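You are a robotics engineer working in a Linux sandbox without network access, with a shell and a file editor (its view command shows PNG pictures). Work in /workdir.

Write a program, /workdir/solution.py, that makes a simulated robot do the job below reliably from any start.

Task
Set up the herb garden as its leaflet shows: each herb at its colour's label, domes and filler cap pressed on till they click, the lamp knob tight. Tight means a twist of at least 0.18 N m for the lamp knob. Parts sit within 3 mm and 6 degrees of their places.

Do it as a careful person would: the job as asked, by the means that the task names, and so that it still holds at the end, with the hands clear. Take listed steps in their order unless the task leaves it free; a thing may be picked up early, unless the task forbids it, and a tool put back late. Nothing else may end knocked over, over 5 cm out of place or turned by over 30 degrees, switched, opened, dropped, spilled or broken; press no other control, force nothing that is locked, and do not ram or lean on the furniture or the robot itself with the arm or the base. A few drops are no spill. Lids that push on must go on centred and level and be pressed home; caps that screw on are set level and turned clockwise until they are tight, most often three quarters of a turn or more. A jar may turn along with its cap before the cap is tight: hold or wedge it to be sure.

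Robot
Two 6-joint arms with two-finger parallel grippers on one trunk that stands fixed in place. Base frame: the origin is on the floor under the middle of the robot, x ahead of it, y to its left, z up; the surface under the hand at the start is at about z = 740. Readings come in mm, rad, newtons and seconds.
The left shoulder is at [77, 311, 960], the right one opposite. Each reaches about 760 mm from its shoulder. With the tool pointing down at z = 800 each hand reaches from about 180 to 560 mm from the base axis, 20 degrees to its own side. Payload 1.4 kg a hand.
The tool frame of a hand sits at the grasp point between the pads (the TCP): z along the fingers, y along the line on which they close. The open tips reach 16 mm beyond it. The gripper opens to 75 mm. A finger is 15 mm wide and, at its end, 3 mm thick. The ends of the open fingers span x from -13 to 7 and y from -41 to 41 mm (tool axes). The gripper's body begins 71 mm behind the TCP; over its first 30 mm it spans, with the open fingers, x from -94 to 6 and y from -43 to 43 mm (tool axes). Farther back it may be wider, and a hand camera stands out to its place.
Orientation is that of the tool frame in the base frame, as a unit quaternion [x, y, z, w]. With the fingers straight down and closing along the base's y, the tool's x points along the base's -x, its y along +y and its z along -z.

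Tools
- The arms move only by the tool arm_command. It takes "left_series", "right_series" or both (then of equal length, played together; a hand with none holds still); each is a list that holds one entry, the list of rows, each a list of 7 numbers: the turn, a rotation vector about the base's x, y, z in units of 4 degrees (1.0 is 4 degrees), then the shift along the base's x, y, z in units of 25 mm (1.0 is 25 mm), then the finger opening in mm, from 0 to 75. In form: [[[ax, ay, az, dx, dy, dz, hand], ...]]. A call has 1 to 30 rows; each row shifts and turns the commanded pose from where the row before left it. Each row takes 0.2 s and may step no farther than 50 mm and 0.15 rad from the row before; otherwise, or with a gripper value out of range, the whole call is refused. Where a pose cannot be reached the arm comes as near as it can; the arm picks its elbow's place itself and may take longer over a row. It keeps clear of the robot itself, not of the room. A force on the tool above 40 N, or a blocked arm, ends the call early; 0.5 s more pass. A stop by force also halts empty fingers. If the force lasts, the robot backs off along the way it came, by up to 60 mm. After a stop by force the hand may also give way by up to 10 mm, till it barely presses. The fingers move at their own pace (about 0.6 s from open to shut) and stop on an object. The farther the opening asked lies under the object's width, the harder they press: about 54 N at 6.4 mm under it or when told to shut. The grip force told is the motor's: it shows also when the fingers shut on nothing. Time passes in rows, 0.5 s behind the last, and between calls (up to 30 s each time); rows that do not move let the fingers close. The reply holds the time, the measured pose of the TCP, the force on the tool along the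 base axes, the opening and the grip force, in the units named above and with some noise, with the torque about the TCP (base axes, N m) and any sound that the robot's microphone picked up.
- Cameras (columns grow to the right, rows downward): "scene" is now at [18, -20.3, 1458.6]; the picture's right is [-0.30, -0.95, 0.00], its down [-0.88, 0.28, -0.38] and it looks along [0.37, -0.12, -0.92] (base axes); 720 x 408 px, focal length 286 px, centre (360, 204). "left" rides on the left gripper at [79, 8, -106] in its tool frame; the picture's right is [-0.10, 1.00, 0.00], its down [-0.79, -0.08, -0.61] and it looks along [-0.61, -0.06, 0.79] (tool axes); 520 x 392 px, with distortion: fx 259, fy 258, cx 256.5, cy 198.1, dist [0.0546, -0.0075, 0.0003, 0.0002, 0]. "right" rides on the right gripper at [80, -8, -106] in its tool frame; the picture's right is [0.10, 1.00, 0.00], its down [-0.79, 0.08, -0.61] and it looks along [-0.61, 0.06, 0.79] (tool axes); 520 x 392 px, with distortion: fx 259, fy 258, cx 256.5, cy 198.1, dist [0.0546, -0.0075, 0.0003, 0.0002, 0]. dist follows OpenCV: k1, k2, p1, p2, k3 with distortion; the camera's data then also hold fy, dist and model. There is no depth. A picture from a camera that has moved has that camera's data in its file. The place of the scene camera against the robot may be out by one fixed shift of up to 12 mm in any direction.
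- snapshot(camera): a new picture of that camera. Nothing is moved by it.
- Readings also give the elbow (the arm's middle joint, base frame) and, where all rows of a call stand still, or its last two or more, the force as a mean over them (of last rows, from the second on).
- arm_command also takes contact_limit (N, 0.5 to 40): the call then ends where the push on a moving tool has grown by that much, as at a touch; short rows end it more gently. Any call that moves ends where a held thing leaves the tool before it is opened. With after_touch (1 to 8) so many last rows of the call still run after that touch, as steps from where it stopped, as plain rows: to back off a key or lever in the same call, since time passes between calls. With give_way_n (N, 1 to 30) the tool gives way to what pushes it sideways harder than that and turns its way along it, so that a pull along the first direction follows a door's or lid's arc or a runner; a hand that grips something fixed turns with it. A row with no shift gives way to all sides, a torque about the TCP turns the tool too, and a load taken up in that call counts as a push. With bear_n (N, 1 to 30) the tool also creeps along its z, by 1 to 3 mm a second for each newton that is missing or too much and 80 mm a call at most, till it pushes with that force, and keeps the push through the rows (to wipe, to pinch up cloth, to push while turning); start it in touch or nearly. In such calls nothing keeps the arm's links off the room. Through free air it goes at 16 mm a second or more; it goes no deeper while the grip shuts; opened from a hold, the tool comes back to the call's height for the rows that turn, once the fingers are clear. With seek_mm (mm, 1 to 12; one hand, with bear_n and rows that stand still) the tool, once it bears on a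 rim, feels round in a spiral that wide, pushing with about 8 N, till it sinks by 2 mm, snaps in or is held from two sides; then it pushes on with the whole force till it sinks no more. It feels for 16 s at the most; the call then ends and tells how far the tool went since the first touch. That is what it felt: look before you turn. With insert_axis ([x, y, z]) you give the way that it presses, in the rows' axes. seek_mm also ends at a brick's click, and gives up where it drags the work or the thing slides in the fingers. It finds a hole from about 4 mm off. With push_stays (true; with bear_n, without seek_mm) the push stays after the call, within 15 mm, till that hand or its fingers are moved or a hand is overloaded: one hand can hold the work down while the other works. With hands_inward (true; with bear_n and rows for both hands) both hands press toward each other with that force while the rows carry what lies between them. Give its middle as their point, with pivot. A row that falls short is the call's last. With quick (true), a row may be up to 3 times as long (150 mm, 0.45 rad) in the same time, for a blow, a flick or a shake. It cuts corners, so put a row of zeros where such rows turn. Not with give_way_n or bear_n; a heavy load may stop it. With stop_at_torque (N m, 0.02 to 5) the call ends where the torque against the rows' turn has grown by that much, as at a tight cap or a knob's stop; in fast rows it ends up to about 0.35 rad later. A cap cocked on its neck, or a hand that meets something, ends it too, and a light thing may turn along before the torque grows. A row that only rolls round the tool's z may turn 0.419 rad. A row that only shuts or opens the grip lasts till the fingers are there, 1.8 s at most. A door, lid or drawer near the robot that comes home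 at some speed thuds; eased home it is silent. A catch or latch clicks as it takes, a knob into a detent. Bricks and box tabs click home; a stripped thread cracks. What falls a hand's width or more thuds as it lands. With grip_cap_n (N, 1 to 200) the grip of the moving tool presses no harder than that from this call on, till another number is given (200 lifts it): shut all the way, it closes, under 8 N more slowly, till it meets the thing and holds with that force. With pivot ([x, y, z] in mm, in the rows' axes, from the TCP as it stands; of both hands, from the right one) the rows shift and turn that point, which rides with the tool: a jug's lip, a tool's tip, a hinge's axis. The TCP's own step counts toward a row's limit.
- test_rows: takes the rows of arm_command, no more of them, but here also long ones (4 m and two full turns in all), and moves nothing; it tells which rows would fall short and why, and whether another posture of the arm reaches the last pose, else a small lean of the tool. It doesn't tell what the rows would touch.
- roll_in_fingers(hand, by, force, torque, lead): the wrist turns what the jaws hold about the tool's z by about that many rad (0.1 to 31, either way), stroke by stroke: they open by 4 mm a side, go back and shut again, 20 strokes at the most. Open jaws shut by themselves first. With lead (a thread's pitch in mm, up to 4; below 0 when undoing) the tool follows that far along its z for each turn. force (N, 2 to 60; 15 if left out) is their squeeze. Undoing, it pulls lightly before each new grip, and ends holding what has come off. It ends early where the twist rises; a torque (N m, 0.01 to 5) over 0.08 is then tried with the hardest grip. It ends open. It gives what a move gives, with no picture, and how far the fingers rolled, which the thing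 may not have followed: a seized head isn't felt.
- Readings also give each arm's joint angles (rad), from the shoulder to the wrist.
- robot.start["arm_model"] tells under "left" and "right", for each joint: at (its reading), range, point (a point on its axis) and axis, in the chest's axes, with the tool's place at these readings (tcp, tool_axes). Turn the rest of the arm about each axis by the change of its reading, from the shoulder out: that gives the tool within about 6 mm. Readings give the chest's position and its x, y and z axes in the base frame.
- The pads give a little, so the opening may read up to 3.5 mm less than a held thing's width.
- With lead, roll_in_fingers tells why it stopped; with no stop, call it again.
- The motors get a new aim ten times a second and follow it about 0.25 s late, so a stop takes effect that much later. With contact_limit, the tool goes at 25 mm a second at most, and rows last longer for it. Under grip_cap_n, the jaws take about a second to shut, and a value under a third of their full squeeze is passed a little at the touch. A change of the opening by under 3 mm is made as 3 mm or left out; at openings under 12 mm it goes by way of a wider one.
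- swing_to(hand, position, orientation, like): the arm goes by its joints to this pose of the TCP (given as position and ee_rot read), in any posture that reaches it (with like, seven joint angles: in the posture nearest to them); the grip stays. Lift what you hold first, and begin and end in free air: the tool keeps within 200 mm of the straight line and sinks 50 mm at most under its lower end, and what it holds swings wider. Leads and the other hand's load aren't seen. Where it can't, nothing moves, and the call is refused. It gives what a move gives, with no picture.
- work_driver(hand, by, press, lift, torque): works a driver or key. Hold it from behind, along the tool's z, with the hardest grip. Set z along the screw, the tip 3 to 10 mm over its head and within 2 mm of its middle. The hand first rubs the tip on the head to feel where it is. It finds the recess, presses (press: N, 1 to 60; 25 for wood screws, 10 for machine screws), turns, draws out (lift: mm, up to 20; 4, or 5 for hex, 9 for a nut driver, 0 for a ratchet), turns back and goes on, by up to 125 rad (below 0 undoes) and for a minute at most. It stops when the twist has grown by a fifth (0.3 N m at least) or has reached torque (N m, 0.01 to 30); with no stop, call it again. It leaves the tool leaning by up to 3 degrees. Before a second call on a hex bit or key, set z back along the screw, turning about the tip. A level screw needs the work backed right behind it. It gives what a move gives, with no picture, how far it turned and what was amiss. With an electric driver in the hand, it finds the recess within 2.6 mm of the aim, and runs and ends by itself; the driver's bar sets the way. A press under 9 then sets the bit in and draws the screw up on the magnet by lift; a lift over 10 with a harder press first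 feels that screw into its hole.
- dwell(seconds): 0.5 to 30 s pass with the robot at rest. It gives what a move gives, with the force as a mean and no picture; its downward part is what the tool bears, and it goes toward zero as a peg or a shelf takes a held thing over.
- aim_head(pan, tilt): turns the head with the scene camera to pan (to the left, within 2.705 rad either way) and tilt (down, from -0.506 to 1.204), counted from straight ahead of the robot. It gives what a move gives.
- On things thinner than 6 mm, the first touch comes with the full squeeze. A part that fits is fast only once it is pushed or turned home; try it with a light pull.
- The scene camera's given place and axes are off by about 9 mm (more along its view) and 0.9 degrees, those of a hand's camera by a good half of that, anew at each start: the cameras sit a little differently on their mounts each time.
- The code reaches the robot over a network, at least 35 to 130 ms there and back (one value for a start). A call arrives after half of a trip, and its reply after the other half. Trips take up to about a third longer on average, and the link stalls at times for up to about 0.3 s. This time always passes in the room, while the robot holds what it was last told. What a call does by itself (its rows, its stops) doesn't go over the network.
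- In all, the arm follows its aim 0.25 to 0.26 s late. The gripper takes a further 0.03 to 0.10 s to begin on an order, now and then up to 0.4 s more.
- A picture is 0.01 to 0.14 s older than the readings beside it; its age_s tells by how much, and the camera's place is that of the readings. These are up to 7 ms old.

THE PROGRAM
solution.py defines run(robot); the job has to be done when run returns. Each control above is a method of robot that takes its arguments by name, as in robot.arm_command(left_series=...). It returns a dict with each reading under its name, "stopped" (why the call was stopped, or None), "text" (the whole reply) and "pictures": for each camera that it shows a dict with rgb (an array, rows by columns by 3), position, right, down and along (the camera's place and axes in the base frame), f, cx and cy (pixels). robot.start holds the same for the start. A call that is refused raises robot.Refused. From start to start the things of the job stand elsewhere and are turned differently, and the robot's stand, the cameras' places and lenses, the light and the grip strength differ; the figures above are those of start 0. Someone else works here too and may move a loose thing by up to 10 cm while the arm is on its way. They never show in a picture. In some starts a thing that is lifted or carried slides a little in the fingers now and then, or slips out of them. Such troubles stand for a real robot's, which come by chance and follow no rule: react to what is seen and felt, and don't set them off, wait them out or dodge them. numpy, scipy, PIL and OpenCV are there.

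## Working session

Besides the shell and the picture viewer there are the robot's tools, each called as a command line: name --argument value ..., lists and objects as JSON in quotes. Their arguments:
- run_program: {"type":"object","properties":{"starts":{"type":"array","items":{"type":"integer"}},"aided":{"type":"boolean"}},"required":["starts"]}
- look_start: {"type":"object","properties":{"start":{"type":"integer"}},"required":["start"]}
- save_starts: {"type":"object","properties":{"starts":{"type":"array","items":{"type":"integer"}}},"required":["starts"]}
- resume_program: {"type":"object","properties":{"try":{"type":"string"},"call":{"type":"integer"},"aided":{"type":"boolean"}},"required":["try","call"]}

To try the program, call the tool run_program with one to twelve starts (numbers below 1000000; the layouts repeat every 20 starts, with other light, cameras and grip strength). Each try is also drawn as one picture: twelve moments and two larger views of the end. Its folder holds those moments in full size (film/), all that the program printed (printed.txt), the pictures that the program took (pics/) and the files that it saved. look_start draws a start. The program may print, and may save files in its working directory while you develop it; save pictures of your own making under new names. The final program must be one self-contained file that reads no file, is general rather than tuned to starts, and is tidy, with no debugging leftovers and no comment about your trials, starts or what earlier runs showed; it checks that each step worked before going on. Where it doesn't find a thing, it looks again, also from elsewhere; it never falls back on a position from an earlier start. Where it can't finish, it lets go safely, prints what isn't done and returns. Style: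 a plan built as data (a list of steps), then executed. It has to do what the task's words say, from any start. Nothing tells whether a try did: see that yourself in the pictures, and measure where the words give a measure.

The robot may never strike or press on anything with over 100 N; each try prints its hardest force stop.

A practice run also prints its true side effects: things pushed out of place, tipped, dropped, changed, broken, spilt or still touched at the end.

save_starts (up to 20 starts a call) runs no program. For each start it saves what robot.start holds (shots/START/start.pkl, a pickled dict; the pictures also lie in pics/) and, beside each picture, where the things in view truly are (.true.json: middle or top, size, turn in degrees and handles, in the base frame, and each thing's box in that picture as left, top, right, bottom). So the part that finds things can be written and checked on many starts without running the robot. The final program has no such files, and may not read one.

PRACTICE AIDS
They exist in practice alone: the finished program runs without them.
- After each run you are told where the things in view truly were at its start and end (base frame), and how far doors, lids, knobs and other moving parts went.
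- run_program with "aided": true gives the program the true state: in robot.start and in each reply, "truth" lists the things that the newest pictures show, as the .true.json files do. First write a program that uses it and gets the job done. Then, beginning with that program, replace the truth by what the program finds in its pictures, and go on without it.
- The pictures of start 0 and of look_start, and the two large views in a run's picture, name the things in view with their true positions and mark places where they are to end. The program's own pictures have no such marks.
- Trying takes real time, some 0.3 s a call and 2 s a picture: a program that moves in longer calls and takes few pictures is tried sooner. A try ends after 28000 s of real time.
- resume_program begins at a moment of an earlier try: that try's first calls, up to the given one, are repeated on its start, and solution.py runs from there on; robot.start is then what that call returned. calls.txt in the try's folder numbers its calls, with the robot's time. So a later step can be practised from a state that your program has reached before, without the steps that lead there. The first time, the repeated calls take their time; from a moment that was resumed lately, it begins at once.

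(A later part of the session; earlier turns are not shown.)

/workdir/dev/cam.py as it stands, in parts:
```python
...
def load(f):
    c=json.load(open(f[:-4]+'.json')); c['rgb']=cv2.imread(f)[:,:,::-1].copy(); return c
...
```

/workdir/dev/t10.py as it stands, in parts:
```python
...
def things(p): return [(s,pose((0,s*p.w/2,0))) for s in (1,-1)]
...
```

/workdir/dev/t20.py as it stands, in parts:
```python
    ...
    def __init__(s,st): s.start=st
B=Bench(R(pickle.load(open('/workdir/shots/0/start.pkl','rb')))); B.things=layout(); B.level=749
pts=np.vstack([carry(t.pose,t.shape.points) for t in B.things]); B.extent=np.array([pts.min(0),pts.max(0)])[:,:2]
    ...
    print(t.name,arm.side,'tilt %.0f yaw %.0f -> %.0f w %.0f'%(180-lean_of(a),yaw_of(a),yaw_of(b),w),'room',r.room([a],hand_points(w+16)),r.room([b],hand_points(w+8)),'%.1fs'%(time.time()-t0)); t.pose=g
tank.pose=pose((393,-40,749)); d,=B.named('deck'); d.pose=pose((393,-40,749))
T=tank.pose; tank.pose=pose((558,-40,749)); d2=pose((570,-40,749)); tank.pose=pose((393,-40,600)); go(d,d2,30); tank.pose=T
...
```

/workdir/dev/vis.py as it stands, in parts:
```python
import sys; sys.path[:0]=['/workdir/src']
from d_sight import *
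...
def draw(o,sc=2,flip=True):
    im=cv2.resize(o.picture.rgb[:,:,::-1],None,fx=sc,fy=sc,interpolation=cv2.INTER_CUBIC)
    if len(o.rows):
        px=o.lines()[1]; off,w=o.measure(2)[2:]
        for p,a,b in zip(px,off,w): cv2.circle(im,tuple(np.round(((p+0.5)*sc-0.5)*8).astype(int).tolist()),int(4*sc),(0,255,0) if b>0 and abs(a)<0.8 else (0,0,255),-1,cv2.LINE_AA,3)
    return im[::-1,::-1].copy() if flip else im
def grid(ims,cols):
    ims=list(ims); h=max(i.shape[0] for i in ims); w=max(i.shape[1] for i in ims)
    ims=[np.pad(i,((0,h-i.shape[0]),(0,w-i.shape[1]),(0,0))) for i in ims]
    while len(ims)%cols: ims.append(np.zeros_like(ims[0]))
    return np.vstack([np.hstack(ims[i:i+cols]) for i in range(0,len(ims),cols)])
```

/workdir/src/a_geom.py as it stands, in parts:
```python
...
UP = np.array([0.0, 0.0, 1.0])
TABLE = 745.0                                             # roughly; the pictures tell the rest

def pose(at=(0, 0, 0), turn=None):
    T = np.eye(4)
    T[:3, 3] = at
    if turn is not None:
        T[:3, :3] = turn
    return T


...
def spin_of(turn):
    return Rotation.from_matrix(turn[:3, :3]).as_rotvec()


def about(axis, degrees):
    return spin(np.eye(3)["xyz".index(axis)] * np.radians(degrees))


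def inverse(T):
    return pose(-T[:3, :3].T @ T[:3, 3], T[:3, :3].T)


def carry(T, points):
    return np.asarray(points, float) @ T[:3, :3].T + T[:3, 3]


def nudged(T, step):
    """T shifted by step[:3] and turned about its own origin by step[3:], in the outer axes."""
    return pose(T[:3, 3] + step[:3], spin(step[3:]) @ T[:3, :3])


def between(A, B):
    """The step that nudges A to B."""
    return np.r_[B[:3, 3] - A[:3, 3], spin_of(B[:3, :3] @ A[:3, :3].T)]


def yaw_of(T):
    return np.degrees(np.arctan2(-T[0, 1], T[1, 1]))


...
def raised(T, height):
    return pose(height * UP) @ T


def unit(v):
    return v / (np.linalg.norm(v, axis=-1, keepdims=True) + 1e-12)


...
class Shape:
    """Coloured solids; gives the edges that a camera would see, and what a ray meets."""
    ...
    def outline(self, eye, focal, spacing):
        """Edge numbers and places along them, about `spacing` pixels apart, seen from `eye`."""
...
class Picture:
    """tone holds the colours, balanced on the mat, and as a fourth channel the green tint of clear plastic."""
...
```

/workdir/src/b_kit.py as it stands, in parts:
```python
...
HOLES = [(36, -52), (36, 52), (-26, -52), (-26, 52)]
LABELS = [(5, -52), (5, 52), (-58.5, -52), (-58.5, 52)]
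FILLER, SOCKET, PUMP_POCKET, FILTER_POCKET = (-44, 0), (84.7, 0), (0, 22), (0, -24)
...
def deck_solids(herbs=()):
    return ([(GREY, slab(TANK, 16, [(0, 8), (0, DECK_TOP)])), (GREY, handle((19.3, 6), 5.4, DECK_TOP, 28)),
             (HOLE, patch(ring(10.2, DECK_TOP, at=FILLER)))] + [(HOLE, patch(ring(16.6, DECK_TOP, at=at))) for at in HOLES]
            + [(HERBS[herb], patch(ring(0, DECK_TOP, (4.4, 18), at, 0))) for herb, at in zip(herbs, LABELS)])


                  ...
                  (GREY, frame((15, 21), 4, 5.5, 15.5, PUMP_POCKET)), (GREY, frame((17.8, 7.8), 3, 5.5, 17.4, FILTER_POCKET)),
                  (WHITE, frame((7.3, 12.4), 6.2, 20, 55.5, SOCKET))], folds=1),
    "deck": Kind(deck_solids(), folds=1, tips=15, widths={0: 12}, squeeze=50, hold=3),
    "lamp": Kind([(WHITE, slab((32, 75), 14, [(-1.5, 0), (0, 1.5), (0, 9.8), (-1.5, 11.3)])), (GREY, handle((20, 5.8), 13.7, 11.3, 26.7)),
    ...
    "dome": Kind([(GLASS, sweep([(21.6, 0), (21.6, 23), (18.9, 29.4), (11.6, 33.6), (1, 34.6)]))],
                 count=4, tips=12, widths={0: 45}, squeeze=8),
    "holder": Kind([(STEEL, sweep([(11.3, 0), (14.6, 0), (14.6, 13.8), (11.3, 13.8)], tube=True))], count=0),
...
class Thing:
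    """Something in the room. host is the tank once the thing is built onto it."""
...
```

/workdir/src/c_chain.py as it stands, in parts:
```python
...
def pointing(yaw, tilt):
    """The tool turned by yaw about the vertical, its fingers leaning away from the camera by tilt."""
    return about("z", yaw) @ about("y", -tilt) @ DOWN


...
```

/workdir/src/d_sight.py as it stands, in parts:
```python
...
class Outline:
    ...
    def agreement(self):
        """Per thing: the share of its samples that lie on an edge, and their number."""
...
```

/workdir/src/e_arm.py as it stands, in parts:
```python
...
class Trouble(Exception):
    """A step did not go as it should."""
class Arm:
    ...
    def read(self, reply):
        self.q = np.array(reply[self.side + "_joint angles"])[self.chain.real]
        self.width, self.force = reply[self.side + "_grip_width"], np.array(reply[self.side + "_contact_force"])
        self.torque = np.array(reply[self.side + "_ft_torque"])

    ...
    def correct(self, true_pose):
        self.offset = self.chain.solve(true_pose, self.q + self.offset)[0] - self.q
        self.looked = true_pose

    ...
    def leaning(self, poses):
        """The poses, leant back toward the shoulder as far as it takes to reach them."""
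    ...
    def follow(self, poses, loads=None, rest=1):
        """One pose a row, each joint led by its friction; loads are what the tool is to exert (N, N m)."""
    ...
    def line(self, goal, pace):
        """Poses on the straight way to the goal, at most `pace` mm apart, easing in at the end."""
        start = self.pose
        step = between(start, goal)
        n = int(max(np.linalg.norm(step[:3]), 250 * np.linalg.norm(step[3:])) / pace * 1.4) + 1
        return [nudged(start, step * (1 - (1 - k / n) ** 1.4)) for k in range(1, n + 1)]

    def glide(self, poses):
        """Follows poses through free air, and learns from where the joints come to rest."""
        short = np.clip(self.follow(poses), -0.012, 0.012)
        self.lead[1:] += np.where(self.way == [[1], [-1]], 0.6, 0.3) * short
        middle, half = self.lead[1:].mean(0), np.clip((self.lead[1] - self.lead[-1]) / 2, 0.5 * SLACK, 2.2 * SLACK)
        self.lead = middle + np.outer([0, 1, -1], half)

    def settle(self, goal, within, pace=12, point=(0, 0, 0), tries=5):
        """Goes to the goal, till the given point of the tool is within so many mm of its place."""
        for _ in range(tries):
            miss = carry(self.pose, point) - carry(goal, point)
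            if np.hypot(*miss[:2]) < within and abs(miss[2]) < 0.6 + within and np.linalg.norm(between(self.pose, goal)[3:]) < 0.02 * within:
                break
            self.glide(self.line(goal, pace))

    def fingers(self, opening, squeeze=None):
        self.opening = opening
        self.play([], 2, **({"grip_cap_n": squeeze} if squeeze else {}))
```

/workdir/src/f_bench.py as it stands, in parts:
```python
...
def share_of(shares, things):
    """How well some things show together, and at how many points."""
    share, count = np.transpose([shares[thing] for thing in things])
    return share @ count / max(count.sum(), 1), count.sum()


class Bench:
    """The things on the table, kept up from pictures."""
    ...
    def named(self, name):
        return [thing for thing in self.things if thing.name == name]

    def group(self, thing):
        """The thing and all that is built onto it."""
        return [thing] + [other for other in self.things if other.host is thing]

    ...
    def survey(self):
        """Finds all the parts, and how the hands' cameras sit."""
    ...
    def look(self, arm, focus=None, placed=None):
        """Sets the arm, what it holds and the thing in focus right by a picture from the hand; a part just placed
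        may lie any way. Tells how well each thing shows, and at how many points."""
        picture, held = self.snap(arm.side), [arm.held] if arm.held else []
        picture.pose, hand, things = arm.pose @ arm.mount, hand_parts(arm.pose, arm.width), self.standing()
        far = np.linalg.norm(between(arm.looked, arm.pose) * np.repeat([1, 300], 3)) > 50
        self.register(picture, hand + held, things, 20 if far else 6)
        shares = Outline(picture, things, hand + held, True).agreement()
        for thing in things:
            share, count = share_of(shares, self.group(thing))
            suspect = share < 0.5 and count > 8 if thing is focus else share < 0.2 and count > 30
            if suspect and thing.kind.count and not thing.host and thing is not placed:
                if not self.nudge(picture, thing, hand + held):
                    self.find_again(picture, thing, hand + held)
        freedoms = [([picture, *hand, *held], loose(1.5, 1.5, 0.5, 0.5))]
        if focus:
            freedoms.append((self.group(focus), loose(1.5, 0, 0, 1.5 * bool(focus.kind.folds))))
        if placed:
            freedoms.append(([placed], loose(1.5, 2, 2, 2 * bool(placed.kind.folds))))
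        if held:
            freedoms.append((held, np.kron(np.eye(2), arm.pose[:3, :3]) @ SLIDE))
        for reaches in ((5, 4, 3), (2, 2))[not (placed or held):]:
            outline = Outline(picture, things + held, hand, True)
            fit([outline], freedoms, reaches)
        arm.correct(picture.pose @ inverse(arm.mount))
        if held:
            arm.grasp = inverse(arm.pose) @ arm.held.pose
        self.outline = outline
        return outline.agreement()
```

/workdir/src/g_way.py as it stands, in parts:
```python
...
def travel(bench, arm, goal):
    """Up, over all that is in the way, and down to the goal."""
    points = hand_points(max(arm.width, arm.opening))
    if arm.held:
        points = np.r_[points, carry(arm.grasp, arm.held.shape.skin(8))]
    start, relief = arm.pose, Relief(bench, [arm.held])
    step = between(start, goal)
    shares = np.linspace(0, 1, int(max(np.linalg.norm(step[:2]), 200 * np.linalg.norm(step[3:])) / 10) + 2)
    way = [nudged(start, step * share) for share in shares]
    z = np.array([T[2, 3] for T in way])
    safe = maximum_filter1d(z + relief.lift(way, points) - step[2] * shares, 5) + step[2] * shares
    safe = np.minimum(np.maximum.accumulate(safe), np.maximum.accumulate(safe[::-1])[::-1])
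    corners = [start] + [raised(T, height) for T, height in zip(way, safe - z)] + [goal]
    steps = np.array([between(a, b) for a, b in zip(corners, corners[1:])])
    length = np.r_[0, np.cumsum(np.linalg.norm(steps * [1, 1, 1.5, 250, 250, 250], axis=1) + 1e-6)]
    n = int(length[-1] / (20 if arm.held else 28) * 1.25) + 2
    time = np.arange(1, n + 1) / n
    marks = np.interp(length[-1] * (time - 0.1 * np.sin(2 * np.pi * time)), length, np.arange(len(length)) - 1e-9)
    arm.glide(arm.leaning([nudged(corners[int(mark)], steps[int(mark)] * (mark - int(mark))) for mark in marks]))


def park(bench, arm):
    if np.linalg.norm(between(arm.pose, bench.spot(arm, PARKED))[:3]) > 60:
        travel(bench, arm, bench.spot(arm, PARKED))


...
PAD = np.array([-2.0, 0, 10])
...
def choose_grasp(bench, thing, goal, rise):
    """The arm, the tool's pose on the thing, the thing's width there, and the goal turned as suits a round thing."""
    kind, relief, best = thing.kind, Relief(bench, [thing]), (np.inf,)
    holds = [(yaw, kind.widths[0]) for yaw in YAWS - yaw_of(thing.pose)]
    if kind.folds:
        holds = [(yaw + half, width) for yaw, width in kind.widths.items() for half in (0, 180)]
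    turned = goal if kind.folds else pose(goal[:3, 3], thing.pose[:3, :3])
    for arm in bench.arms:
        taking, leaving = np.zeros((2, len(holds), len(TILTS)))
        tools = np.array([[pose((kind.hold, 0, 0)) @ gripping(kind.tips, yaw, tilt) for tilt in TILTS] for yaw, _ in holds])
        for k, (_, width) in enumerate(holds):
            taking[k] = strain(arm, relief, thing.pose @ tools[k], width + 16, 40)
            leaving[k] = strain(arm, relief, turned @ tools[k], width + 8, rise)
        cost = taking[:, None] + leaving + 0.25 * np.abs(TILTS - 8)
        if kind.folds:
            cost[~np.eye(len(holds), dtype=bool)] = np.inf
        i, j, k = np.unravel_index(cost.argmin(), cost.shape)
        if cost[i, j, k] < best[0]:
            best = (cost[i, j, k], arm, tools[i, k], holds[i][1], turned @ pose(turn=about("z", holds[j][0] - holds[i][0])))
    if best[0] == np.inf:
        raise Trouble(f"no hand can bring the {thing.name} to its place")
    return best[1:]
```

```bash
cd /workdir; python - <<'E'
p='/workdir/src/g_way.py'; s=open(p).read()
s=s.replace('"""Up, over all that is in the way, and down to the goal."""','"""Up, over all that is in the way, and to the goal or as low over it as keeps well clear."""')
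s=s.replace("for T, height in zip(way, safe - z)] + [goal]","for T, height in zip(way, safe - z)]")
open(p,'w').write(s)
E
cat > src/h_skills.py <<'E'
from g_way import *

# ---------------------------------------------------------------- handling parts


def only(bench, arm):
    """Gets the other hand out of the way."""
    for other in bench.arms:
        if other is not arm and not other.held:
            park(bench, other)


def servo(bench, arm, goal, focus, within, point=TIP, looks=5):
    """Moves and looks by turns till that point of the tool is at its place; goal() follows what is seen."""
    for _ in range(looks):
        arm.settle(goal(), within, point=point)
        bench.look(arm, focus)
        miss = carry(arm.pose, point) - carry(goal(), point)
        if np.hypot(*miss[:2]) < 1.2 * within and abs(miss[2]) < 1 + within:
            return True
    return False


def take(bench, thing, goal, rise):
    """Picks a thing up in a way that suits its goal. Gives the arm, and the goal turned as suits the arm."""
    kind = thing.kind
    for _ in range(4):
        arm, tool, width, turned = choose_grasp(bench, thing, goal, rise)
        only(bench, arm)
        arm.opening, planned = width + 16, thing.pose
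        over = kind.height - kind.tips + 10
        back = over * UP if over < 45 else about("z", yaw_of(tool)) @ (-45, 0, 10)
        travel(bench, arm, thing.pose @ pose(back) @ tool)
        if bench.look(arm, thing)[thing][0] < 0.35:
            raise Trouble(f"the {thing.name} is gone")
        if np.linalg.norm(between(planned, thing.pose) * np.repeat([1, 100], 3)) > 15:
            continue
        servo(bench, arm, lambda: thing.pose @ pose(back) @ tool, thing, 2.5)
        servo(bench, arm, lambda: thing.pose @ tool, thing, 1.0)
        arm.fingers(0, kind.squeeze)
        if abs(arm.width - width) > 4.5:
            raise Trouble(f"the fingers missed the {thing.name}")
        closing = unit(arm.pose[:3, 1] * (1, 1, 0))
        thing.pose = pose(closing * (closing @ (carry(arm.pose, PAD) - thing.pose[:3, 3]))) @ thing.pose
        bench.look(arm, thing)
        arm.held, arm.grasp = thing, inverse(arm.pose) @ thing.pose
        arm.glide(arm.line(raised(arm.pose, 24), 6))
        return arm, turned
    raise Trouble(f"the {thing.name} keeps moving")


def let_go(arm, rise):
    """Opens the fingers a little and draws them up."""
    arm.held = None
    arm.fingers(min(arm.width + 11, 75))
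    arm.glide(arm.leaning(arm.line(raised(arm.pose, rise), 8)))


def lower(bench, arm, host, seat, depth, within):
    """Brings the held part into its seat on the host, which it enters from so many mm above."""
    part = arm.held

    def goal(height, aside=(0, 0)):
        return pose((*aside, height)) @ (host.pose @ seat if host else seat) @ inverse(arm.grasp)

    def height():
        return part.pose[2, 3] - (host.pose @ seat if host else seat)[2, 3]

    travel(bench, arm, goal(depth + 12))
    bench.look(arm, host)
    for aside in within * np.array([(0, 0), (0, 0), (1.5, 0), (-1.5, 0), (0, 1.5), (0, -1.5), (1.5, 1.5), (-1.5, 1.5), (1.5, -1.5), (-1.5, -1.5)]):
        servo(bench, arm, lambda: goal(depth + 3, aside), host, within, arm.grasp[:3, 3])
        arm.follow(arm.line(goal(max(depth - 6, -1), aside), 3))
        bench.look(arm, host)
        if height() < max(depth - 3, 1):
            break
        arm.glide(arm.line(goal(depth + 3, aside), 4))
    else:
        raise Trouble(f"the {part.name} does not go in")
    for _ in range(3):
        if height() < 1:
            return
        arm.follow(arm.line(goal(-1.5), 5))
        bench.look(arm, host)


def slide_tank(bench, arm, goal, tilt):
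    """Draws the tank by the inside of its front wall."""
    tank, = bench.named("tank")
    turn = pointing(0, tilt)
    tool = pose((4 - TANK[0], 0, tank.kind.height) - turn @ (6, 0, -8), turn)
    only(bench, arm)
    arm.opening = 70
    travel(bench, arm, tank.pose @ pose((12, 0, 30)) @ tool)
    bench.look(arm, tank)
    servo(bench, arm, lambda: tank.pose @ pose((8, 0, 0)) @ tool, tank, 2)
    for _ in range(12):
        step = between(tank.pose, goal)
        if step[0] > -4:
            break
        ahead = nudged(tank.pose, step * min(1, 40 / np.linalg.norm(step[:2])))
        way = arm.line(ahead @ tool, 8)
        arm.follow(way, [np.r_[-3.5, 0, 0, 0, 0, 0]] * len(way))
        tank.pose = pose((inverse(tank.pose @ tool) @ arm.pose)[:3, 3] @ (tank.pose @ tool)[:3, :3].T * (1, 1, 0)) @ tank.pose
        bench.look(arm, tank)
    arm.glide(arm.line(tank.pose @ pose((8, 0, 0)) @ tool, 8))
    arm.glide(arm.line(raised(arm.pose, 40), 12))
    bench.look(arm, tank)


def press(bench, arm, part, force):
    """Presses a part home with the shut fingertips; tells whether it clicked."""
    turn, tip = arm.pose[:3, :3], TIP + (3.5, 0, 0)
    arm.fingers(0, 10)

    def goal(height):
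        return pose(carry(part.pose, (part.kind.height + height) * UP) - turn @ tip, turn)

    servo(bench, arm, lambda: goal(4), part.host, 1.0)
    arm.heard = ""
    arm.follow(arm.line(goal(0), 3), rest=0)
    loads = force * np.array([0.2, 0.4, 0.6, 0.8, 1, 1])
    arm.follow([goal(-2)] * len(loads), np.outer(loads, [0, 0, -1, 0, 0, 0]))
    print("   pressed", arm.force, between(goal(0), arm.pose)[:3])
    arm.follow([goal(-2)] * 3 + [goal(5), goal(15), goal(25)], np.outer([0.6, 0.3, 0, 0, 0, 0], [0, 0, -force, 0, 0, 0]))
    return "click" in arm.heard
E
cat > src/i_job.py <<'E'
from h_skills import *

# ---------------------------------------------------------------- the job


def make_room(bench):
    """Changes the tank's and the deck's places, so that both hands reach all of the tank."""
    (tank,), (deck,) = bench.named("tank"), bench.named("deck")
    bench.home, front = tank.pose, pose(deck.pose[:3, 3], tank.pose[:3, :3])
    behind = front @ pose((178, 0, 0))
    holder, _ = take(bench, deck, behind, 30)
    travel(bench, holder, pose((0, holder.sign * 215, 0)) @ holder.pose)
    drawer = bench.arms[holder.sign > 0]
    slide_tank(bench, drawer, front, 27)
    park(bench, drawer)
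    lower(bench, holder, None, tank.pose @ pose((178, 0, 0)), 0, 2.5)
    let_go(holder, 25)
    bench.look(holder, deck)


def build(bench, name, place, depth, within, force=0):
    tank, = bench.named("tank")
    if name == "plug":
        name = bench.herbs[HOLES.index(place[:2])]
    part = min((thing for thing in bench.named(name) if not thing.host), key=lambda thing: thing.pose[0, 3] + 0.1 * abs(thing.pose[1, 3]))
    goal = tank.pose @ pose(place)
    if part.kind.folds == 2 and abs(yaw_of(inverse(goal) @ part.pose)) > 90:
        goal = goal @ pose(turn=about("z", 180))
    arm, goal = take(bench, part, goal, depth + 15)
    seat = pose(place, about("z", yaw_of(inverse(tank.pose) @ goal)))
    lower(bench, arm, tank, seat, depth, within)
    if name == "knob":
        return
    let_go(arm, min(part.kind.height - part.kind.tips + 8, 30))
    part.host = tank
    bench.look(arm, tank, part)
    print(" placed", name, between(tank.pose @ seat, part.pose) * np.repeat([1, 57.3], 3))
    if force:
        print(" click", press(bench, arm, part, force))
        bench.look(arm, tank, part)
        print(" pressed", name, between(tank.pose @ seat, part.pose) * np.repeat([1, 57.3], 3))


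PLAN = [
    (make_room,),
    (build, "filter", (*FILTER_POCKET, 5.5), 12, 0.5),
    (build, "pump", (*PUMP_POCKET, 5.5), 10, 0.5),
    (build, "deck", (0, 0, 49.4), 8, 0.5),
    (build, "cap", (*FILLER, 55.2), 6, 0.5, 25),
    *[(build, "basket", (*hole, 23.1), 38, 1.5) for hole in HOLES],
    *[(build, "plug", (*hole, 26.1), 43, 1.2) for hole in HOLES],
    *[(build, "dome", (*hole, 61.2), 8, 0.5, 20) for hole in HOLES],
    (build, "mast", (*SOCKET, 25), 30, 0.4),
    (build, "lamp", (0, 0, 160.4), 18, 0.4),
    (build, "knob", (*SOCKET, 178.6), 14, 0.4),
]
E
cat > dev/harness.py <<'E'
import sys,os,pickle,time,traceback; sys.path[:0]=['/workdir/src']
import numpy as np, cv2
import i_job as J
from i_job import *
from vis import draw
np.set_printoptions(precision=1,suppress=True,linewidth=200)
NAMES={'deck':'grow deck','lamp':'grow lamp','mast':'lamp mast','pump':'water pump','filter':'pump filter','basket':'grow basket','cap':'filler cap','dome':'grow dome','knob':'lamp knob','tank':'tank',**{h:h+' plug' for h in HERBS}}
LOG=open('log.txt','w')
def log(*a): print(*a,file=LOG,flush=True)
class Proxy:
    def __init__(s,r): s.r=r; s.start=r.start; s.Refused=r.Refused; s.n=0; s.truth=None; s.clock=0
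    def __getattr__(s,k):
        f=getattr(s.r,k)
        def g(**kw):
            s.n+=1; rep=f(**kw)
            if rep.get('truth') is not None: s.truth=rep['truth']
            s.clock=rep.get('clock',s.clock)
            for l in rep['text'].split('\n'):
                if 'sound' in l.lower() or 'heard' in l.lower() or 'click' in l.lower() or 'thud' in l.lower(): log('  SOUND',s.n,l[:300])
            if rep.get('stopped'): log('  STOP',s.n,rep['stopped'])
            s.last=rep
            return rep
        return g
def true_of(R,t):
    c=[np.array(e.get('middle',e.get('top')),float) for e in R.truth or [] if e['name'].startswith(NAMES.get(t.name,'?'))]
    return min(c,key=lambda p:np.linalg.norm(p-t.middle)) if c else None
_look=Bench.look
def look(B,arm,focus=None,placed=None,**k):
    R=B.robot; p0=arm.pose; g0=arm.grasp; f0=focus.pose if focus else None; t0=time.time()
    sh=_look(B,arm,focus,placed,**k); D=np.repeat([1,57.3],3)
    who=sys._getframe(1).f_code.co_name+'<'+sys._getframe(2).f_code.co_name
    s='%d %.0fs %s %s tcp%s fix%s w%.1f F%s'%(R.n,R.clock,who,arm.side[0],arm.pose[:3,3],between(p0,arm.pose)*D,arm.width,arm.force)
    if focus: s+=' | %s %.2f/%d d%s'%(focus.name,*share_of(sh,B.group(focus)),(between(f0,focus.pose)*D)[[0,1,5]])
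    part=arm.held or placed
    if part:
        s+=' | %s %.2f/%d'%(part.name,*sh[part])
        if arm.held: s+=' sl%s'%(between(g0,arm.grasp)*D)
        rel=inverse(B.named('tank')[0].pose)@part.pose; s+=' rel%s%s'%(rel[:3,3],np.degrees(spin_of(rel@pose(turn=about('z',-yaw_of(rel)*(part.kind.folds==0))))))
    for t in (focus,part):
        if t is not None and t.name=='tank': t=B.named('deck')[0] if B.named('deck')[0].host else None
        if t is not None and true_of(R,t) is not None: s+=' E:%s%s'%(t.name[:3],t.middle-true_of(R,t))
    log(s)
    os.makedirs('looks',exist_ok=True); cv2.imwrite('looks/%04d.jpg'%R.n,draw(B.outline,1.5),[1,88]); B.outline.picture.rgb.tofile if 0 else None
    pickle.dump((B.raw,state(B),arm.side,R.truth),open('looks/%04d.pkl'%R.n,'wb'))
    return sh
Bench.look=look
def snap(B,c):
    B.raw=dict(B.robot.snapshot(camera=c)['pictures'][c]); return Picture(B.raw)
Bench.snap=snap
def state(B):
    ix=lambda t:None if t is None else B.things.index(t)
    return dict(things=[(t.name,t.pose,ix(t.host)) for t in B.things],arms=[{**{k:v for k,v in vars(a).items() if k not in('robot','chain','held','heard')},'held':ix(a.held)} for a in B.arms],
        rest={k:v for k,v in vars(B).items() if k not in('robot','things','arms','outline','raw','scene')},n=B.robot.n)
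def restore(B,S):
    B.things=[Thing(n,T) for n,T,_ in S['things']]; vars(B).update(S['rest'])
    for t,(_,_,h) in zip(B.things,S['things']): t.host=None if h is None else B.things[h]
    B.named('deck')[0].shape=Shape(deck_solids(B.herbs))
    for a,d in zip(B.arms,S['arms']): vars(a).update(d); a.held=None if d['held'] is None else B.things[d['held']]
    B.robot.n=S['n']
def main(robot,resume=None,first=0,last=99,after=None):
    R=Proxy(robot)
    if resume: R.start={**pickle.load(open('/workdir/shots/0/start.pkl','rb')),**pickle.load(open(f'/workdir/runs/{resume}/start.pkl','rb'))}
    pickle.dump({k:v for k,v in R.start.items()},open('start.pkl','wb'))
    B=Bench(R); t0=time.time()
    try:
        if resume: restore(B,pickle.load(open(f'/workdir/runs/{resume}/state{first}.pkl','rb')))
        else: B.survey(); log('survey level',B.level,[(t.name,t.middle-true_of(R,t)) for t in B.things if true_of(R,t) is not None])
        for k,(f,*a) in list(enumerate(J.PLAN))+[(len(J.PLAN),(None,))]:
            if k<first: continue
            pickle.dump(state(B),open(f'state{k}.pkl','wb')); log('== STEP',k,'call',R.n,a[:2])
            if k>last or f is None: break
            f(B,*a)
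        if after: after(B)
    except Exception: traceback.print_exc(limit=-3,file=sys.stdout); log(traceback.format_exc())
    print('calls',R.n,'clock %.0f real %.0f'%(R.clock,time.time()-t0))
E
cat > solution.py <<'E'
import sys; sys.path[:0]=['/workdir/src','/workdir/dev']
import harness
def run(robot):
    harness.main(robot,last=4)
E
python -c "
import json;print(json.load(open('shots/0/pics/000_scene.true.json'))[:2] if isinstance(json.load(open('shots/0/pics/000_scene.true.json')),list) else str(json.load(open('shots/0/pics/000_scene.true.json')))[:800])"; cd /tmp && python -c "
import sys; sys.path[:0]=['/workdir/dev']; import harness"
```

```text
{'time_s': 0.0, 'things': [{'name': 'water pump', 'centre': [510.0, 265.0, 771.0], 'size': [40.0, 28.0, 44.0], 'yaw': -90.0, 'tilt': 0, 'foot_top_z': [749.0, 793.0], 'box': [200, 166, 221, 183]}, {'name': 'pump filter', 'centre': [510.0, 191.0, 766.0], 'size': [14.0, 34.0, 34.0], 'yaw': -90.0, 'tilt': 0, 'foot_top_z': [749.0, 783.0], 'box': [231, 158, 243, 176]}, {'name': 'grow deck', 'centre': [393.0, -40.0, 763.0], 'size': [176.0, 136.0, 29.0], 'yaw': -90.0, 'tilt': 0, 'foot_top_z': [749.0, 778.0], 'box': [293, 154, 366, 212]}, {'name': 'grow basket', 'centre': [434.0, 265.0, 773.0], 'size': [41.0, 41.0, 48.0], 'yaw': -90.0, 'tilt': 0, 'foot_top_z': [749.0, 796.0], 'box': [199, 187, 221, 205]}, {'name': 'basil plug', 'centre': [357.0, 118.0, 777.0], 'size': [25.0, 25.0, 56.0], 'yaw': -90
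```

```bash
cd /workdir; python - <<'E'
p='dev/harness.py'; s=open(p).read()
s=s.replace("np.array(e.get('middle',e.get('top')),float)","np.array(e['centre'],float)").replace("s.truth=rep['truth']","s.truth=rep['truth']['things'] if isinstance(rep['truth'],dict) else rep['truth']")
s=s.replace("; B.outline.picture.rgb.tofile if 0 else None","")
open(p,'w').write(s)
import json,glob
seen={}
for f in glob.glob('shots/0/pics/*.true.json'):
    for t in json.load(open(f))['things']: seen[t['name']]=(t['size'],t['foot_top_z'])
print(seen)
E
```

```text
{'water pump': ([40.0, 28.0, 44.0], [749.0, 793.0]), 'pump filter': ([14.0, 34.0, 34.0], [749.0, 783.0]), 'grow deck': ([176.0, 136.0, 29.0], [749.0, 778.0]), 'grow basket': ([41.0, 41.0, 48.0], [749.0, 796.0]), 'basil plug': ([25.0, 25.0, 56.0], [749.0, 805.0]), 'dill plug': ([25.0, 25.0, 56.0], [749.0, 805.0]), 'thyme plug': ([25.0, 25.0, 56.0], [749.0, 805.0]), 'chive plug': ([25.0, 25.0, 56.0], [749.0, 805.0]), 'lamp mast': ([24.0, 14.0, 168.0], [749.0, 917.0]), 'grow lamp': ([150.0, 130.0, 27.0], [749.0, 776.0]), 'filler cap': ([26.0, 26.0, 20.0], [749.0, 769.0]), 'grow dome': ([48.0, 48.0, 36.0], [749.0, 785.0])}
```

run_program --starts '[0]' --aided true

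```text
start 0: the program ran to its end; ended at 46 s after 24 calls; force stops 0; side effects: none; picture: runs/011_start0/film.png
truly, at the start (base frame, mm): water pump middle [510.0, 265.0, 771.0], turned -90.0 degrees; pump filter middle [510.0, 191.0, 766.0], turned -90.0 degrees; grow deck middle [393.0, -40.0, 763.0], turned -90.0 degrees; grow basket middle [434.0, 265.0, 773.0], turned -90.0 degrees; basil plug middle [357.0, 118.0, 777.0], turned -90.0 degrees; grow basket middle [434.0, 191.0, 773.0], turned -90.0 degrees; dill plug middle [417.0, 118.0, 777.0], turned -90.0 degrees; grow basket middle [362.0, 265.0, 773.0], turned -90.0 degrees; thyme plug middle [477.0, 118.0, 777.0], turned -90.0 degrees; grow basket middle [362.0, 191.0, 773.0], turned -90.0 degrees; chive plug middle [537.0, 118.0, 777.0], turned -90.0 degrees; lamp mast middle [617.0, 125.0, 833.0], turned -90.0 degrees; grow lamp middle [570.0, -280.0, 762.0], turned -90.0 degrees; filler cap middle [582.0, 265.0, 759.0], turned -90.0 degrees; grow dome middle [360.0, -215.0, 767.0], turned -90.0 degrees; grow dome middle [360.0, -297.0, 767.0], turned -90.0 degrees
truly, at the end (base frame, mm): water pump middle [510.0, 265.0, 771.0], turned -90.0 degrees; pump filter middle [510.0, 191.0, 766.0], turned -90.0 degrees; grow deck middle [393.0, -40.0, 763.0], turned -90.0 degrees; grow basket middle [434.0, 265.0, 773.0], turned -90.0 degrees; basil plug middle [357.0, 118.0, 777.0], turned -90.0 degrees; grow basket middle [434.0, 191.0, 773.0], turned -90.0 degrees; dill plug middle [417.0, 118.0, 777.0], turned -90.0 degrees; grow basket middle [362.0, 265.0, 773.0], turned -90.0 degrees; thyme plug middle [477.0, 118.0, 777.0], turned -90.0 degrees; grow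 basket middle [362.0, 191.0, 773.0], turned -90.0 degrees; chive plug middle [537.0, 118.0, 777.0], turned -90.0 degrees; lamp mast middle [617.0, 125.0, 833.0], turned -90.0 degrees; grow lamp middle [570.0, -280.0, 762.0], turned -90.0 degrees; filler cap middle [582.0, 265.0, 759.0], turned -90.0 degrees; grow dome middle [360.0, -215.0, 767.0], turned -90.0 degrees; grow dome middle [360.0, -297.0, 767.0], turned -90.0 degrees
Traceback (most recent call last):
  File "/workdir/src/i_job.py", line 11, in make_room
    holder, _ = take(bench, deck, behind, 30)
                ~~~~^^^^^^^^^^^^^^^^^^^^^^^^^
  File "/workdir/src/h_skills.py", line 28, in take
    arm, tool, width, turned = choose_grasp(bench, thing, goal, rise)
                               ~~~~~~~~~~~~^^^^^^^^^^^^^^^^^^^^^^^^^^
  File "/workdir/src/g_way.py", line 116, in choose_grasp
    raise Trouble(f"no hand can bring the {thing.name} to its place")
e_arm.Trouble: no hand can bring the deck to its place
calls 24 clock 46 real 69
```

```bash
cd /workdir; sed -i 's/take(bench, deck, behind, 30)/take(bench, deck, raised(behind, tank.kind.height), 0)/' src/i_job.py; sed -i 's/widths={0: 45}/widths={0: 47}/' src/b_kit.py; cat runs/011_start0/log.txt | head -3 | cut -c1-900
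```

```text
survey level 745.9806083334287 [('deck', array([ 2.5, -1.3,  1. ])), ('lamp', array([ 2.3, -2. , -2.7])), ('mast', array([ 3.4, -1.2, -3. ])), ('pump', array([ 3.1, -0.6, -3. ])), ('filter', array([ 2.7, -1. , -3. ])), ('basket', array([ 2.5, -1. , -3.8])), ('basket', array([ 2.6, -0.7, -3.8])), ('basket', array([ 2.2, -0.7, -3.8])), ('basket', array([ 2.3, -1.1, -3.8])), ('basil', array([ 2.3, -1.1, -3. ])), ('dill', array([ 2.6, -1.1, -3. ])), ('thyme', array([ 2.8, -1.1, -3. ])), ('chive', array([ 2.7, -1.5, -3. ])), ('cap', array([ 3.3, -0.5, -3. ])), ('dome', array([ 3.3, -1.7, -3.7])), ('dome', array([82.8, -1.7, -3.7])), ('dome', array([83.1, -1.4, -3.7])), ('dome', array([ 3.2, -1.3, -3.7]))]
== STEP 0 call 24 []
Traceback (most recent call last):
```

run_program --starts '[0]' --aided true

```text
start 0: the program ran to its end; ended at 120 s after 69 calls; force stops 0; side effects: hg deck is still touched; picture: runs/012_start0/film.png
truly, at the start (base frame, mm): water pump middle [510.0, 265.0, 771.0], turned -90.0 degrees; pump filter middle [510.0, 191.0, 766.0], turned -90.0 degrees; grow deck middle [393.0, -40.0, 763.0], turned -90.0 degrees; grow basket middle [434.0, 265.0, 773.0], turned -90.0 degrees; basil plug middle [357.0, 118.0, 777.0], turned -90.0 degrees; grow basket middle [434.0, 191.0, 773.0], turned -90.0 degrees; dill plug middle [417.0, 118.0, 777.0], turned -90.0 degrees; grow basket middle [362.0, 265.0, 773.0], turned -90.0 degrees; thyme plug middle [477.0, 118.0, 777.0], turned -90.0 degrees; grow basket middle [362.0, 191.0, 773.0], turned -90.0 degrees; chive plug middle [537.0, 118.0, 777.0], turned -90.0 degrees; lamp mast middle [617.0, 125.0, 833.0], turned -90.0 degrees; grow lamp middle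 [570.0, -280.0, 762.0], turned -90.0 degrees; filler cap middle [582.0, 265.0, 759.0], turned -90.0 degrees; grow dome middle [360.0, -215.0, 767.0], turned -90.0 degrees; grow dome middle [360.0, -297.0, 767.0], turned -90.0 degrees
truly, at the end (base frame, mm): water pump middle [510.0, 265.0, 771.0], turned -90.0 degrees; pump filter middle [510.0, 191.0, 766.0], turned -90.0 degrees; grow deck middle [386.0, -263.0, 812.0], turned -90.0 degrees; grow basket middle [434.0, 265.0, 773.0], turned -90.0 degrees; basil plug middle [357.0, 118.0, 777.0], turned -90.0 degrees; grow basket middle [434.0, 191.0, 773.0], turned -90.0 degrees; dill plug middle [417.0, 118.0, 777.0], turned -90.0 degrees; grow basket middle [362.0, 265.0, 773.0], turned -90.0 degrees; thyme plug middle [477.0, 118.0, 777.0], turned -90.0 degrees; grow basket middle [362.0, 191.0, 773.0], turned -90.0 degrees; chive plug middle [537.0, 118.0, 777.0], turned -90.0 degrees; lamp mast middle [617.0, 125.0, 833.0], turned -90.0 degrees; grow lamp middle [570.0, -280.0, 762.0], turned -90.0 degrees; filler cap middle [582.0, 265.0, 759.0], turned -90.0 degrees; grow dome middle [360.0, -215.0, 767.0], turned -90.0 degrees; grow dome middle [360.0, -297.0, 767.0], turned -90.0 degrees
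Traceback (most recent call last):
  File "/workdir/src/g_way.py", line 63, in travel
    arm.glide(arm.leaning([nudged(corners[int(mark)], steps[int(mark)] * (mark - int(mark))) for mark in marks]))
    ~~~~~~~~~^^^^^^^^^^^^^^^^^^^^^^^^^^^^^^^^^^^^^^^^^^^^^^^^^^^^^^^^^^^^^^^^^^^^^^^^^^^^^^^^^^^^^^^^^^^^^^^^^^^^
  File "/workdir/src/e_arm.py", line 99, in glide
    short = np.clip(self.follow(poses), -0.012, 0.012)
                    ~~~~~~~~~~~^^^^^^^
  File "/workdir/src/e_arm.py", line 78, in follow
    raise Trouble(f"the {self.side} arm does not reach")
e_arm.Trouble: the right arm does not reach
calls 69 clock 120 real 219
```

```bash
cd /workdir; tail -n +2 runs/012_start0/log.txt | cut -c1-260 | head -30; cat > dev/lk.py <<'E'
import sys,glob,cv2,numpy as np
from vis import grid
run=glob.glob('/workdir/runs/%s_start*'%sys.argv[1].zfill(3)) if '_' not in sys.argv[1] else ['/workdir/runs/'+sys.argv[1]]
ims=[]
for n in sys.argv[2:]:
    im=cv2.imread('%s/looks/%04d.jpg'%(run[0],int(n))); cv2.putText(im,n,(5,25),0,0.9,(0,255,255),2); ims.append(im)
cv2.imwrite('/workdir/pics/m.png',grid(ims,2))
E
```

```text
== STEP 0 call 24 []
26 52s take<make_room r tcp[389.9 -37.8 806.7] fix[-1.3  2.9  1.1  1.6 -1.8 -0.4] w27.0 F[-2.7 -1.9  1.4] | deck 0.82/815 d[-0.3  0.1 -0. ] E:dec[ 2.4 -1.1  1.3]
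28 54s servo<take r tcp[390.5 -38.6 800.6] fix[-1.9  1.  -1.2 -0.   0.2  0.1] w27.0 F[-1.9 -1.4  0.9] | deck 0.81/863 d[-0.1  0.  -0. ] E:dec[ 2.3 -1.1  1.3]
31 57s servo<take r tcp[393.5 -40.6 777.2] fix[ 1.1  0.5 -0.1 -0.  -0.1  0. ] w27.0 F[-0.7  0.9  1.1] | deck 0.78/995 d[0.2 0.  0. ] E:dec[ 2.5 -1.1  1.3]
34 59s servo<take r tcp[392.5 -42.  777.1] fix[ 0.4 -0.8 -0.1 -0.   0.  -0.1] w27.0 F[ 0.9  0.  -0.1] | deck 0.77/988 d[-0. -0. -0.] E:dec[ 2.5 -1.1  1.3]
36 60s take<make_room r tcp[392.8 -41.4 776.6] fix[-0.8  0.4 -0.2 -0.1 -0.   0.1] w9.6 F[ 1.2  2.  -0.3] | deck 0.76/997 d[ 0.1  0.4 -0. ] E:dec[ 2.5 -1.3  0.3]
40 73s slide_tank<make_room l tcp[519.9 -41.6 827.4] fix[ 1.7  0.5 -4.8  0.  -0.6  0.4] w70.5 F[-3.9  4.1  0.1] | tank 0.83/997 d[ 0.   0.2 -0. ]
46 79s servo<slide_tank l tcp[514.4 -42.1 795.8] fix[ 0.7  0.  -0.8  0.1  0.1  0.1] w70.5 F[-0.3  1.2 -0.9] | tank 0.78/748 d[ 0.1  0.1 -0.1]
49 81s servo<slide_tank l tcp[515.  -42.6 799.3] fix[-0.6 -0.8  0.2 -0.  -0.  -0.2] w70.5 F[ 0.7  0.8 -1.3] | tank 0.79/796 d[-0.1  0.   0. ]
51 84s slide_tank<make_room l tcp[482.3 -41.8 810. ] fix[ 2.3  1.3 -0.2  0.1 -0.6  0.2] w70.5 F[ 8.1 -2.9  0.6] | tank 0.81/683 d[8.8 3.1 1. ]
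53 87s slide_tank<make_room l tcp[467.  -44.7 815.1] fix[-1.1 -1.9  0.8  0.3  0.6 -0.4] w70.5 F[ 8.1 -1.9  0.6] | tank 0.42/799 d[3.7 0.9 0.5]
55 90s slide_tank<make_room l tcp[454.5 -44.4 815.3] fix[ 0.2  2.6 -2.7  0.4 -1.1 -0.5] w70.5 F[6.1 0.9 1.8] | tank 0.68/704 d[6.4 3.3 0. ]
57 93s slide_tank<make_room l tcp[403.5 -45.3 804. ] fix[ 2.4 -3.3  6.4 -4.5  0.3  2.3] w70.5 F[-1.1  0.8 -0.4] | tank 0.14/797 d[-0.5  0.4  0.3]
59 97s slide_tank<make_room l tcp[341.1 -36.3 789.4] fix[ 0.5  2.1 -3.4  3.5 -0.2 -1.3] w70.5 F[ 1.2 -1.9 -0.3] | tank 1.00/136 d[134.9  -6.    5.7]
61 102s slide_tank<make_room l tcp[417.7 -45.7 800.3] fix[ 4.2 -0.2  4.3 -2.3 -2.7  2. ] w70.5 F[-2.9  2.7 -0.1] | tank 0.12/784 d[-0.3  0.5 -0.2]
63 106s slide_tank<make_room l tcp[354.8 -46.  801.3] fix[ 2.2 -6.   9.1 -1.8  0.8  1.6] w70.5 F[ 2.  -3.1 -1.5] | tank 0.22/795 d[ 0.1  0.1 -0.2]
65 108s slide_tank<make_room l tcp[321.7 -36.7 793. ] fix[ 1.3  1.4 -0.9 -0.3 -0.5  0.1] w70.5 F[ 2.2 -1.9 -0.8] | tank 0.08/763 d[ 0.1 -0.  -0.7]
68 113s slide_tank<make_room l tcp[321.2 -37.2 832.9] fix[-8.4  1.9 -8.5  5.2  2.5 -3.5] w70.5 F[ 0.1 -1.5 -0.9] | tank 0.96/213 d[151.1  -6.2   0.2]
Traceback (most recent call last):
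  File "/workdir/dev/harness.py", line 72, in main
    f(B,*a)
    ~^^^^^^
  File "/workdir/src/i_job.py", line 16, in make_room
    lower(bench, holder, None, tank.pose @ pose((178, 0, 0)), 0, 2.5)
    ~~~~~^^^^^^^^^^^^^^^^^^^^^^^^^^^^^^^^^^^^^^^^^^^^^^^^^^^^^^^^^^^^
  File "/workdir/src/h_skills.py", line 69, in lower
    travel(bench, arm, goal(depth + 12))
    ~~~~~~^^^^^^^^^^^^^^^^^^^^^^^^^^^^^^
  File "/workdir/src/g_way.py", line 63, in travel
    arm.glide(arm.leaning([nudged(corners[int(mark)], steps[int(mark)] * (mark - int(mark))) for mark in marks]))
```

```bash
cd /workdir/dev; python lk.py 12 36 49 53 57
```

```text
(no output)
```

View /workdir/pics/m.png

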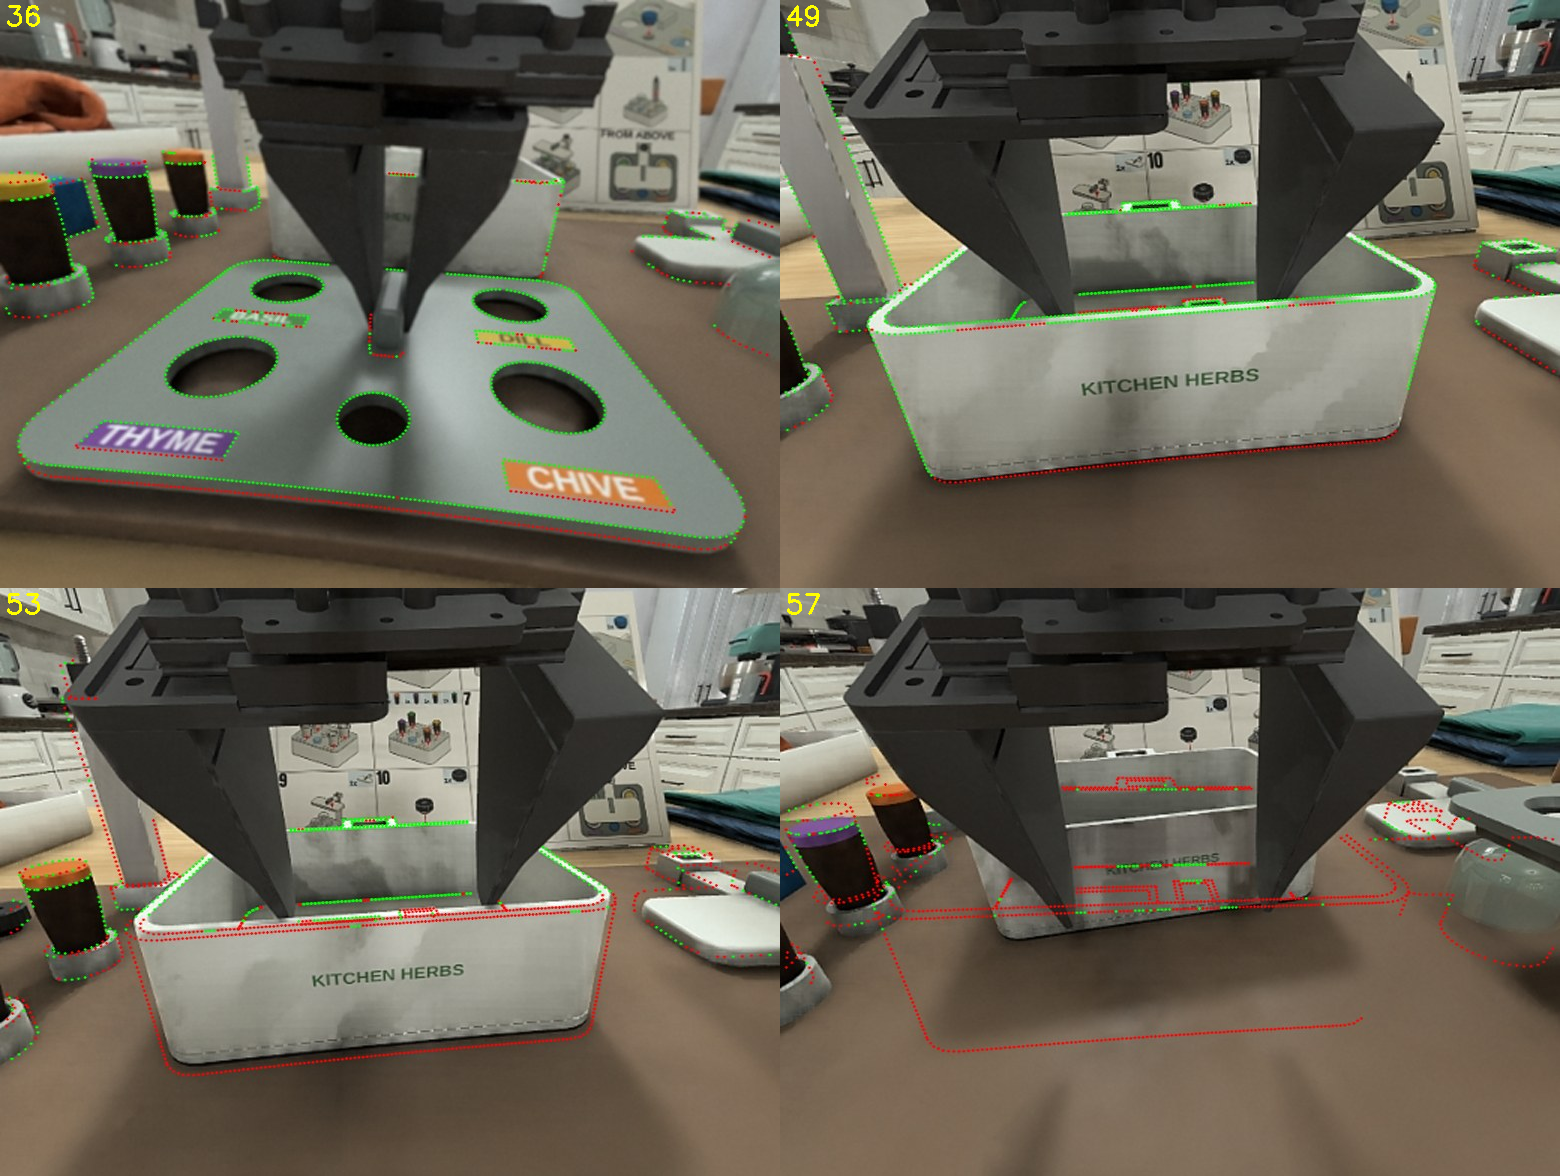

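```bash
cd /workdir; python - <<'E'
p='src/h_skills.py'; s=open(p).read()
a=s.index('def slide_tank'); b=s.index('def press')
s=s[:a]+'''def draw_tank(bench, goal):
    """Draws the empty tank over the mat by its front wall."""
    tank, = bench.named("tank")
    arm, _ = take(bench, tank, goal, 30, lift=2)
    tool = inverse(arm.grasp)
    for _ in range(8):
        step = between(tank.pose, goal)
        if np.hypot(*step[:2]) < 4:
            break
        way = arm.line(raised(nudged(goal, -step * [1, 1, 0, 0, 0, 1] * max(0, 1 - 70 / np.hypot(*step[:2]))), 2) @ tool, 10)
        arm.follow(way, [np.r_[DRAG * unit(step[:2]), 0, 0, 0, 0]] * len(way))
        bench.look(arm)
    arm.follow(arm.line(lying(tank.pose, bench.level) @ inverse(arm.grasp), 4))
    tank.pose = lying(tank.pose, bench.level)
    let_go(arm, 30)
    bench.look(arm, tank)
    return arm


'''+s[b:]
s=s.replace("def take(bench, thing, goal, rise):","def take(bench, thing, goal, rise, lift=24):").replace("raised(arm.pose, 24), 6)","raised(arm.pose, lift), 6)")
s=s.replace("closing @ (carry(arm.pose, PAD) - thing.pose[:3, 3])","closing @ (carry(arm.pose, PAD) - carry(thing.pose, (kind.hold, 0, 0)))")
s=s.replace('''# ---------------------------------------------------------------- handling parts

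''','''# ---------------------------------------------------------------- handling parts

DRAG = 3.0                                                # N that it takes to slide the empty tank


def lying(T, level):
    """The pose, flat on the table."""
    return pose((*T[:2, 3], level), about("z", yaw_of(T)))

''')
open(p,'w').write(s)
p='src/i_job.py'; s=open(p).read()
s=s.replace('''    drawer = bench.arms[holder.sign > 0]
    slide_tank(bench, drawer, front, 27)
    park(bench, drawer)
''','''    park(bench, draw_tank(bench, front))
''')
open(p,'w').write(s)
p='src/b_kit.py'; s=open(p).read()
s=s.replace("20, 55.5, SOCKET))], folds=1),","20, 55.5, SOCKET))],\n                 folds=1, tips=36, widths={90: 4}, squeeze=50, hold=-66),")
s=s.replace("(5, -52), (5, 52), (-58.5, -52), (-58.5, 52)","(4.5, -52), (4.5, 52), (-59, -52), (-59, 52)").replace("(4.4, 18)","(5, 18)")
open(p,'w').write(s)
p='src/g_way.py'; s=open(p).read()
s=s.replace('''    for arm in bench.arms:
        taking''','''    for arm in (arm for arm in bench.arms if not arm.held):
        taking''')
open(p,'w').write(s)
p='src/f_bench.py'; s=open(p).read()
s=s.replace('''        arm.correct(picture.pose @ inverse(arm.mount))
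        if held:
            arm.grasp = inverse(arm.pose) @ arm.held.pose
        self.outline = outline
        return outline.agreement()
''','''        shares = outline.agreement()
        if share_of(shares, things)[0] > 0.4:
            arm.correct(picture.pose @ inverse(arm.mount))
        if held:
            arm.grasp = arm.mount @ inverse(picture.pose) @ arm.held.pose
            arm.held.pose = arm.pose @ arm.grasp
        self.outline = outline
        return shares
''')
open(p,'w').write(s)
E
sed -i 's/^tank.pose=pose((393,-40,749)); d,=/d,=B.named("deck"); d.pose=pose((393,-255,800)); B.arms[1].held=d; go(tank,pose((393,-40,749)),30); B.arms[1].held=None\n&/' dev/t20.py; cd dev; python t20.py | head -3
```

```text
Traceback (most recent call last):
  File "/workdir/dev/t20.py", line 16, in <module>
    d,=B.named("deck"); d.pose=pose((393,-255,800)); B.arms[1].held=d; go(tank,pose((393,-40,749)),30); B.arms[1].held=None
                                                                       ~~^^^^^^^^^^^^^^^^^^^^^^^^^^^^^
  File "/workdir/dev/t20.py", line 12, in go
    arm,tool,w,g=choose_grasp(B,t,goal,rise)
                 ~~~~~~~~~~~~^^^^^^^^^^^^^^^
  File "/workdir/src/g_way.py", line 99, in choose_grasp
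    holds = [(yaw, kind.widths[0]) for yaw in YAWS - yaw_of(thing.pose)]
                   ~~~~~~~~~~~^^^
KeyError: 0
```

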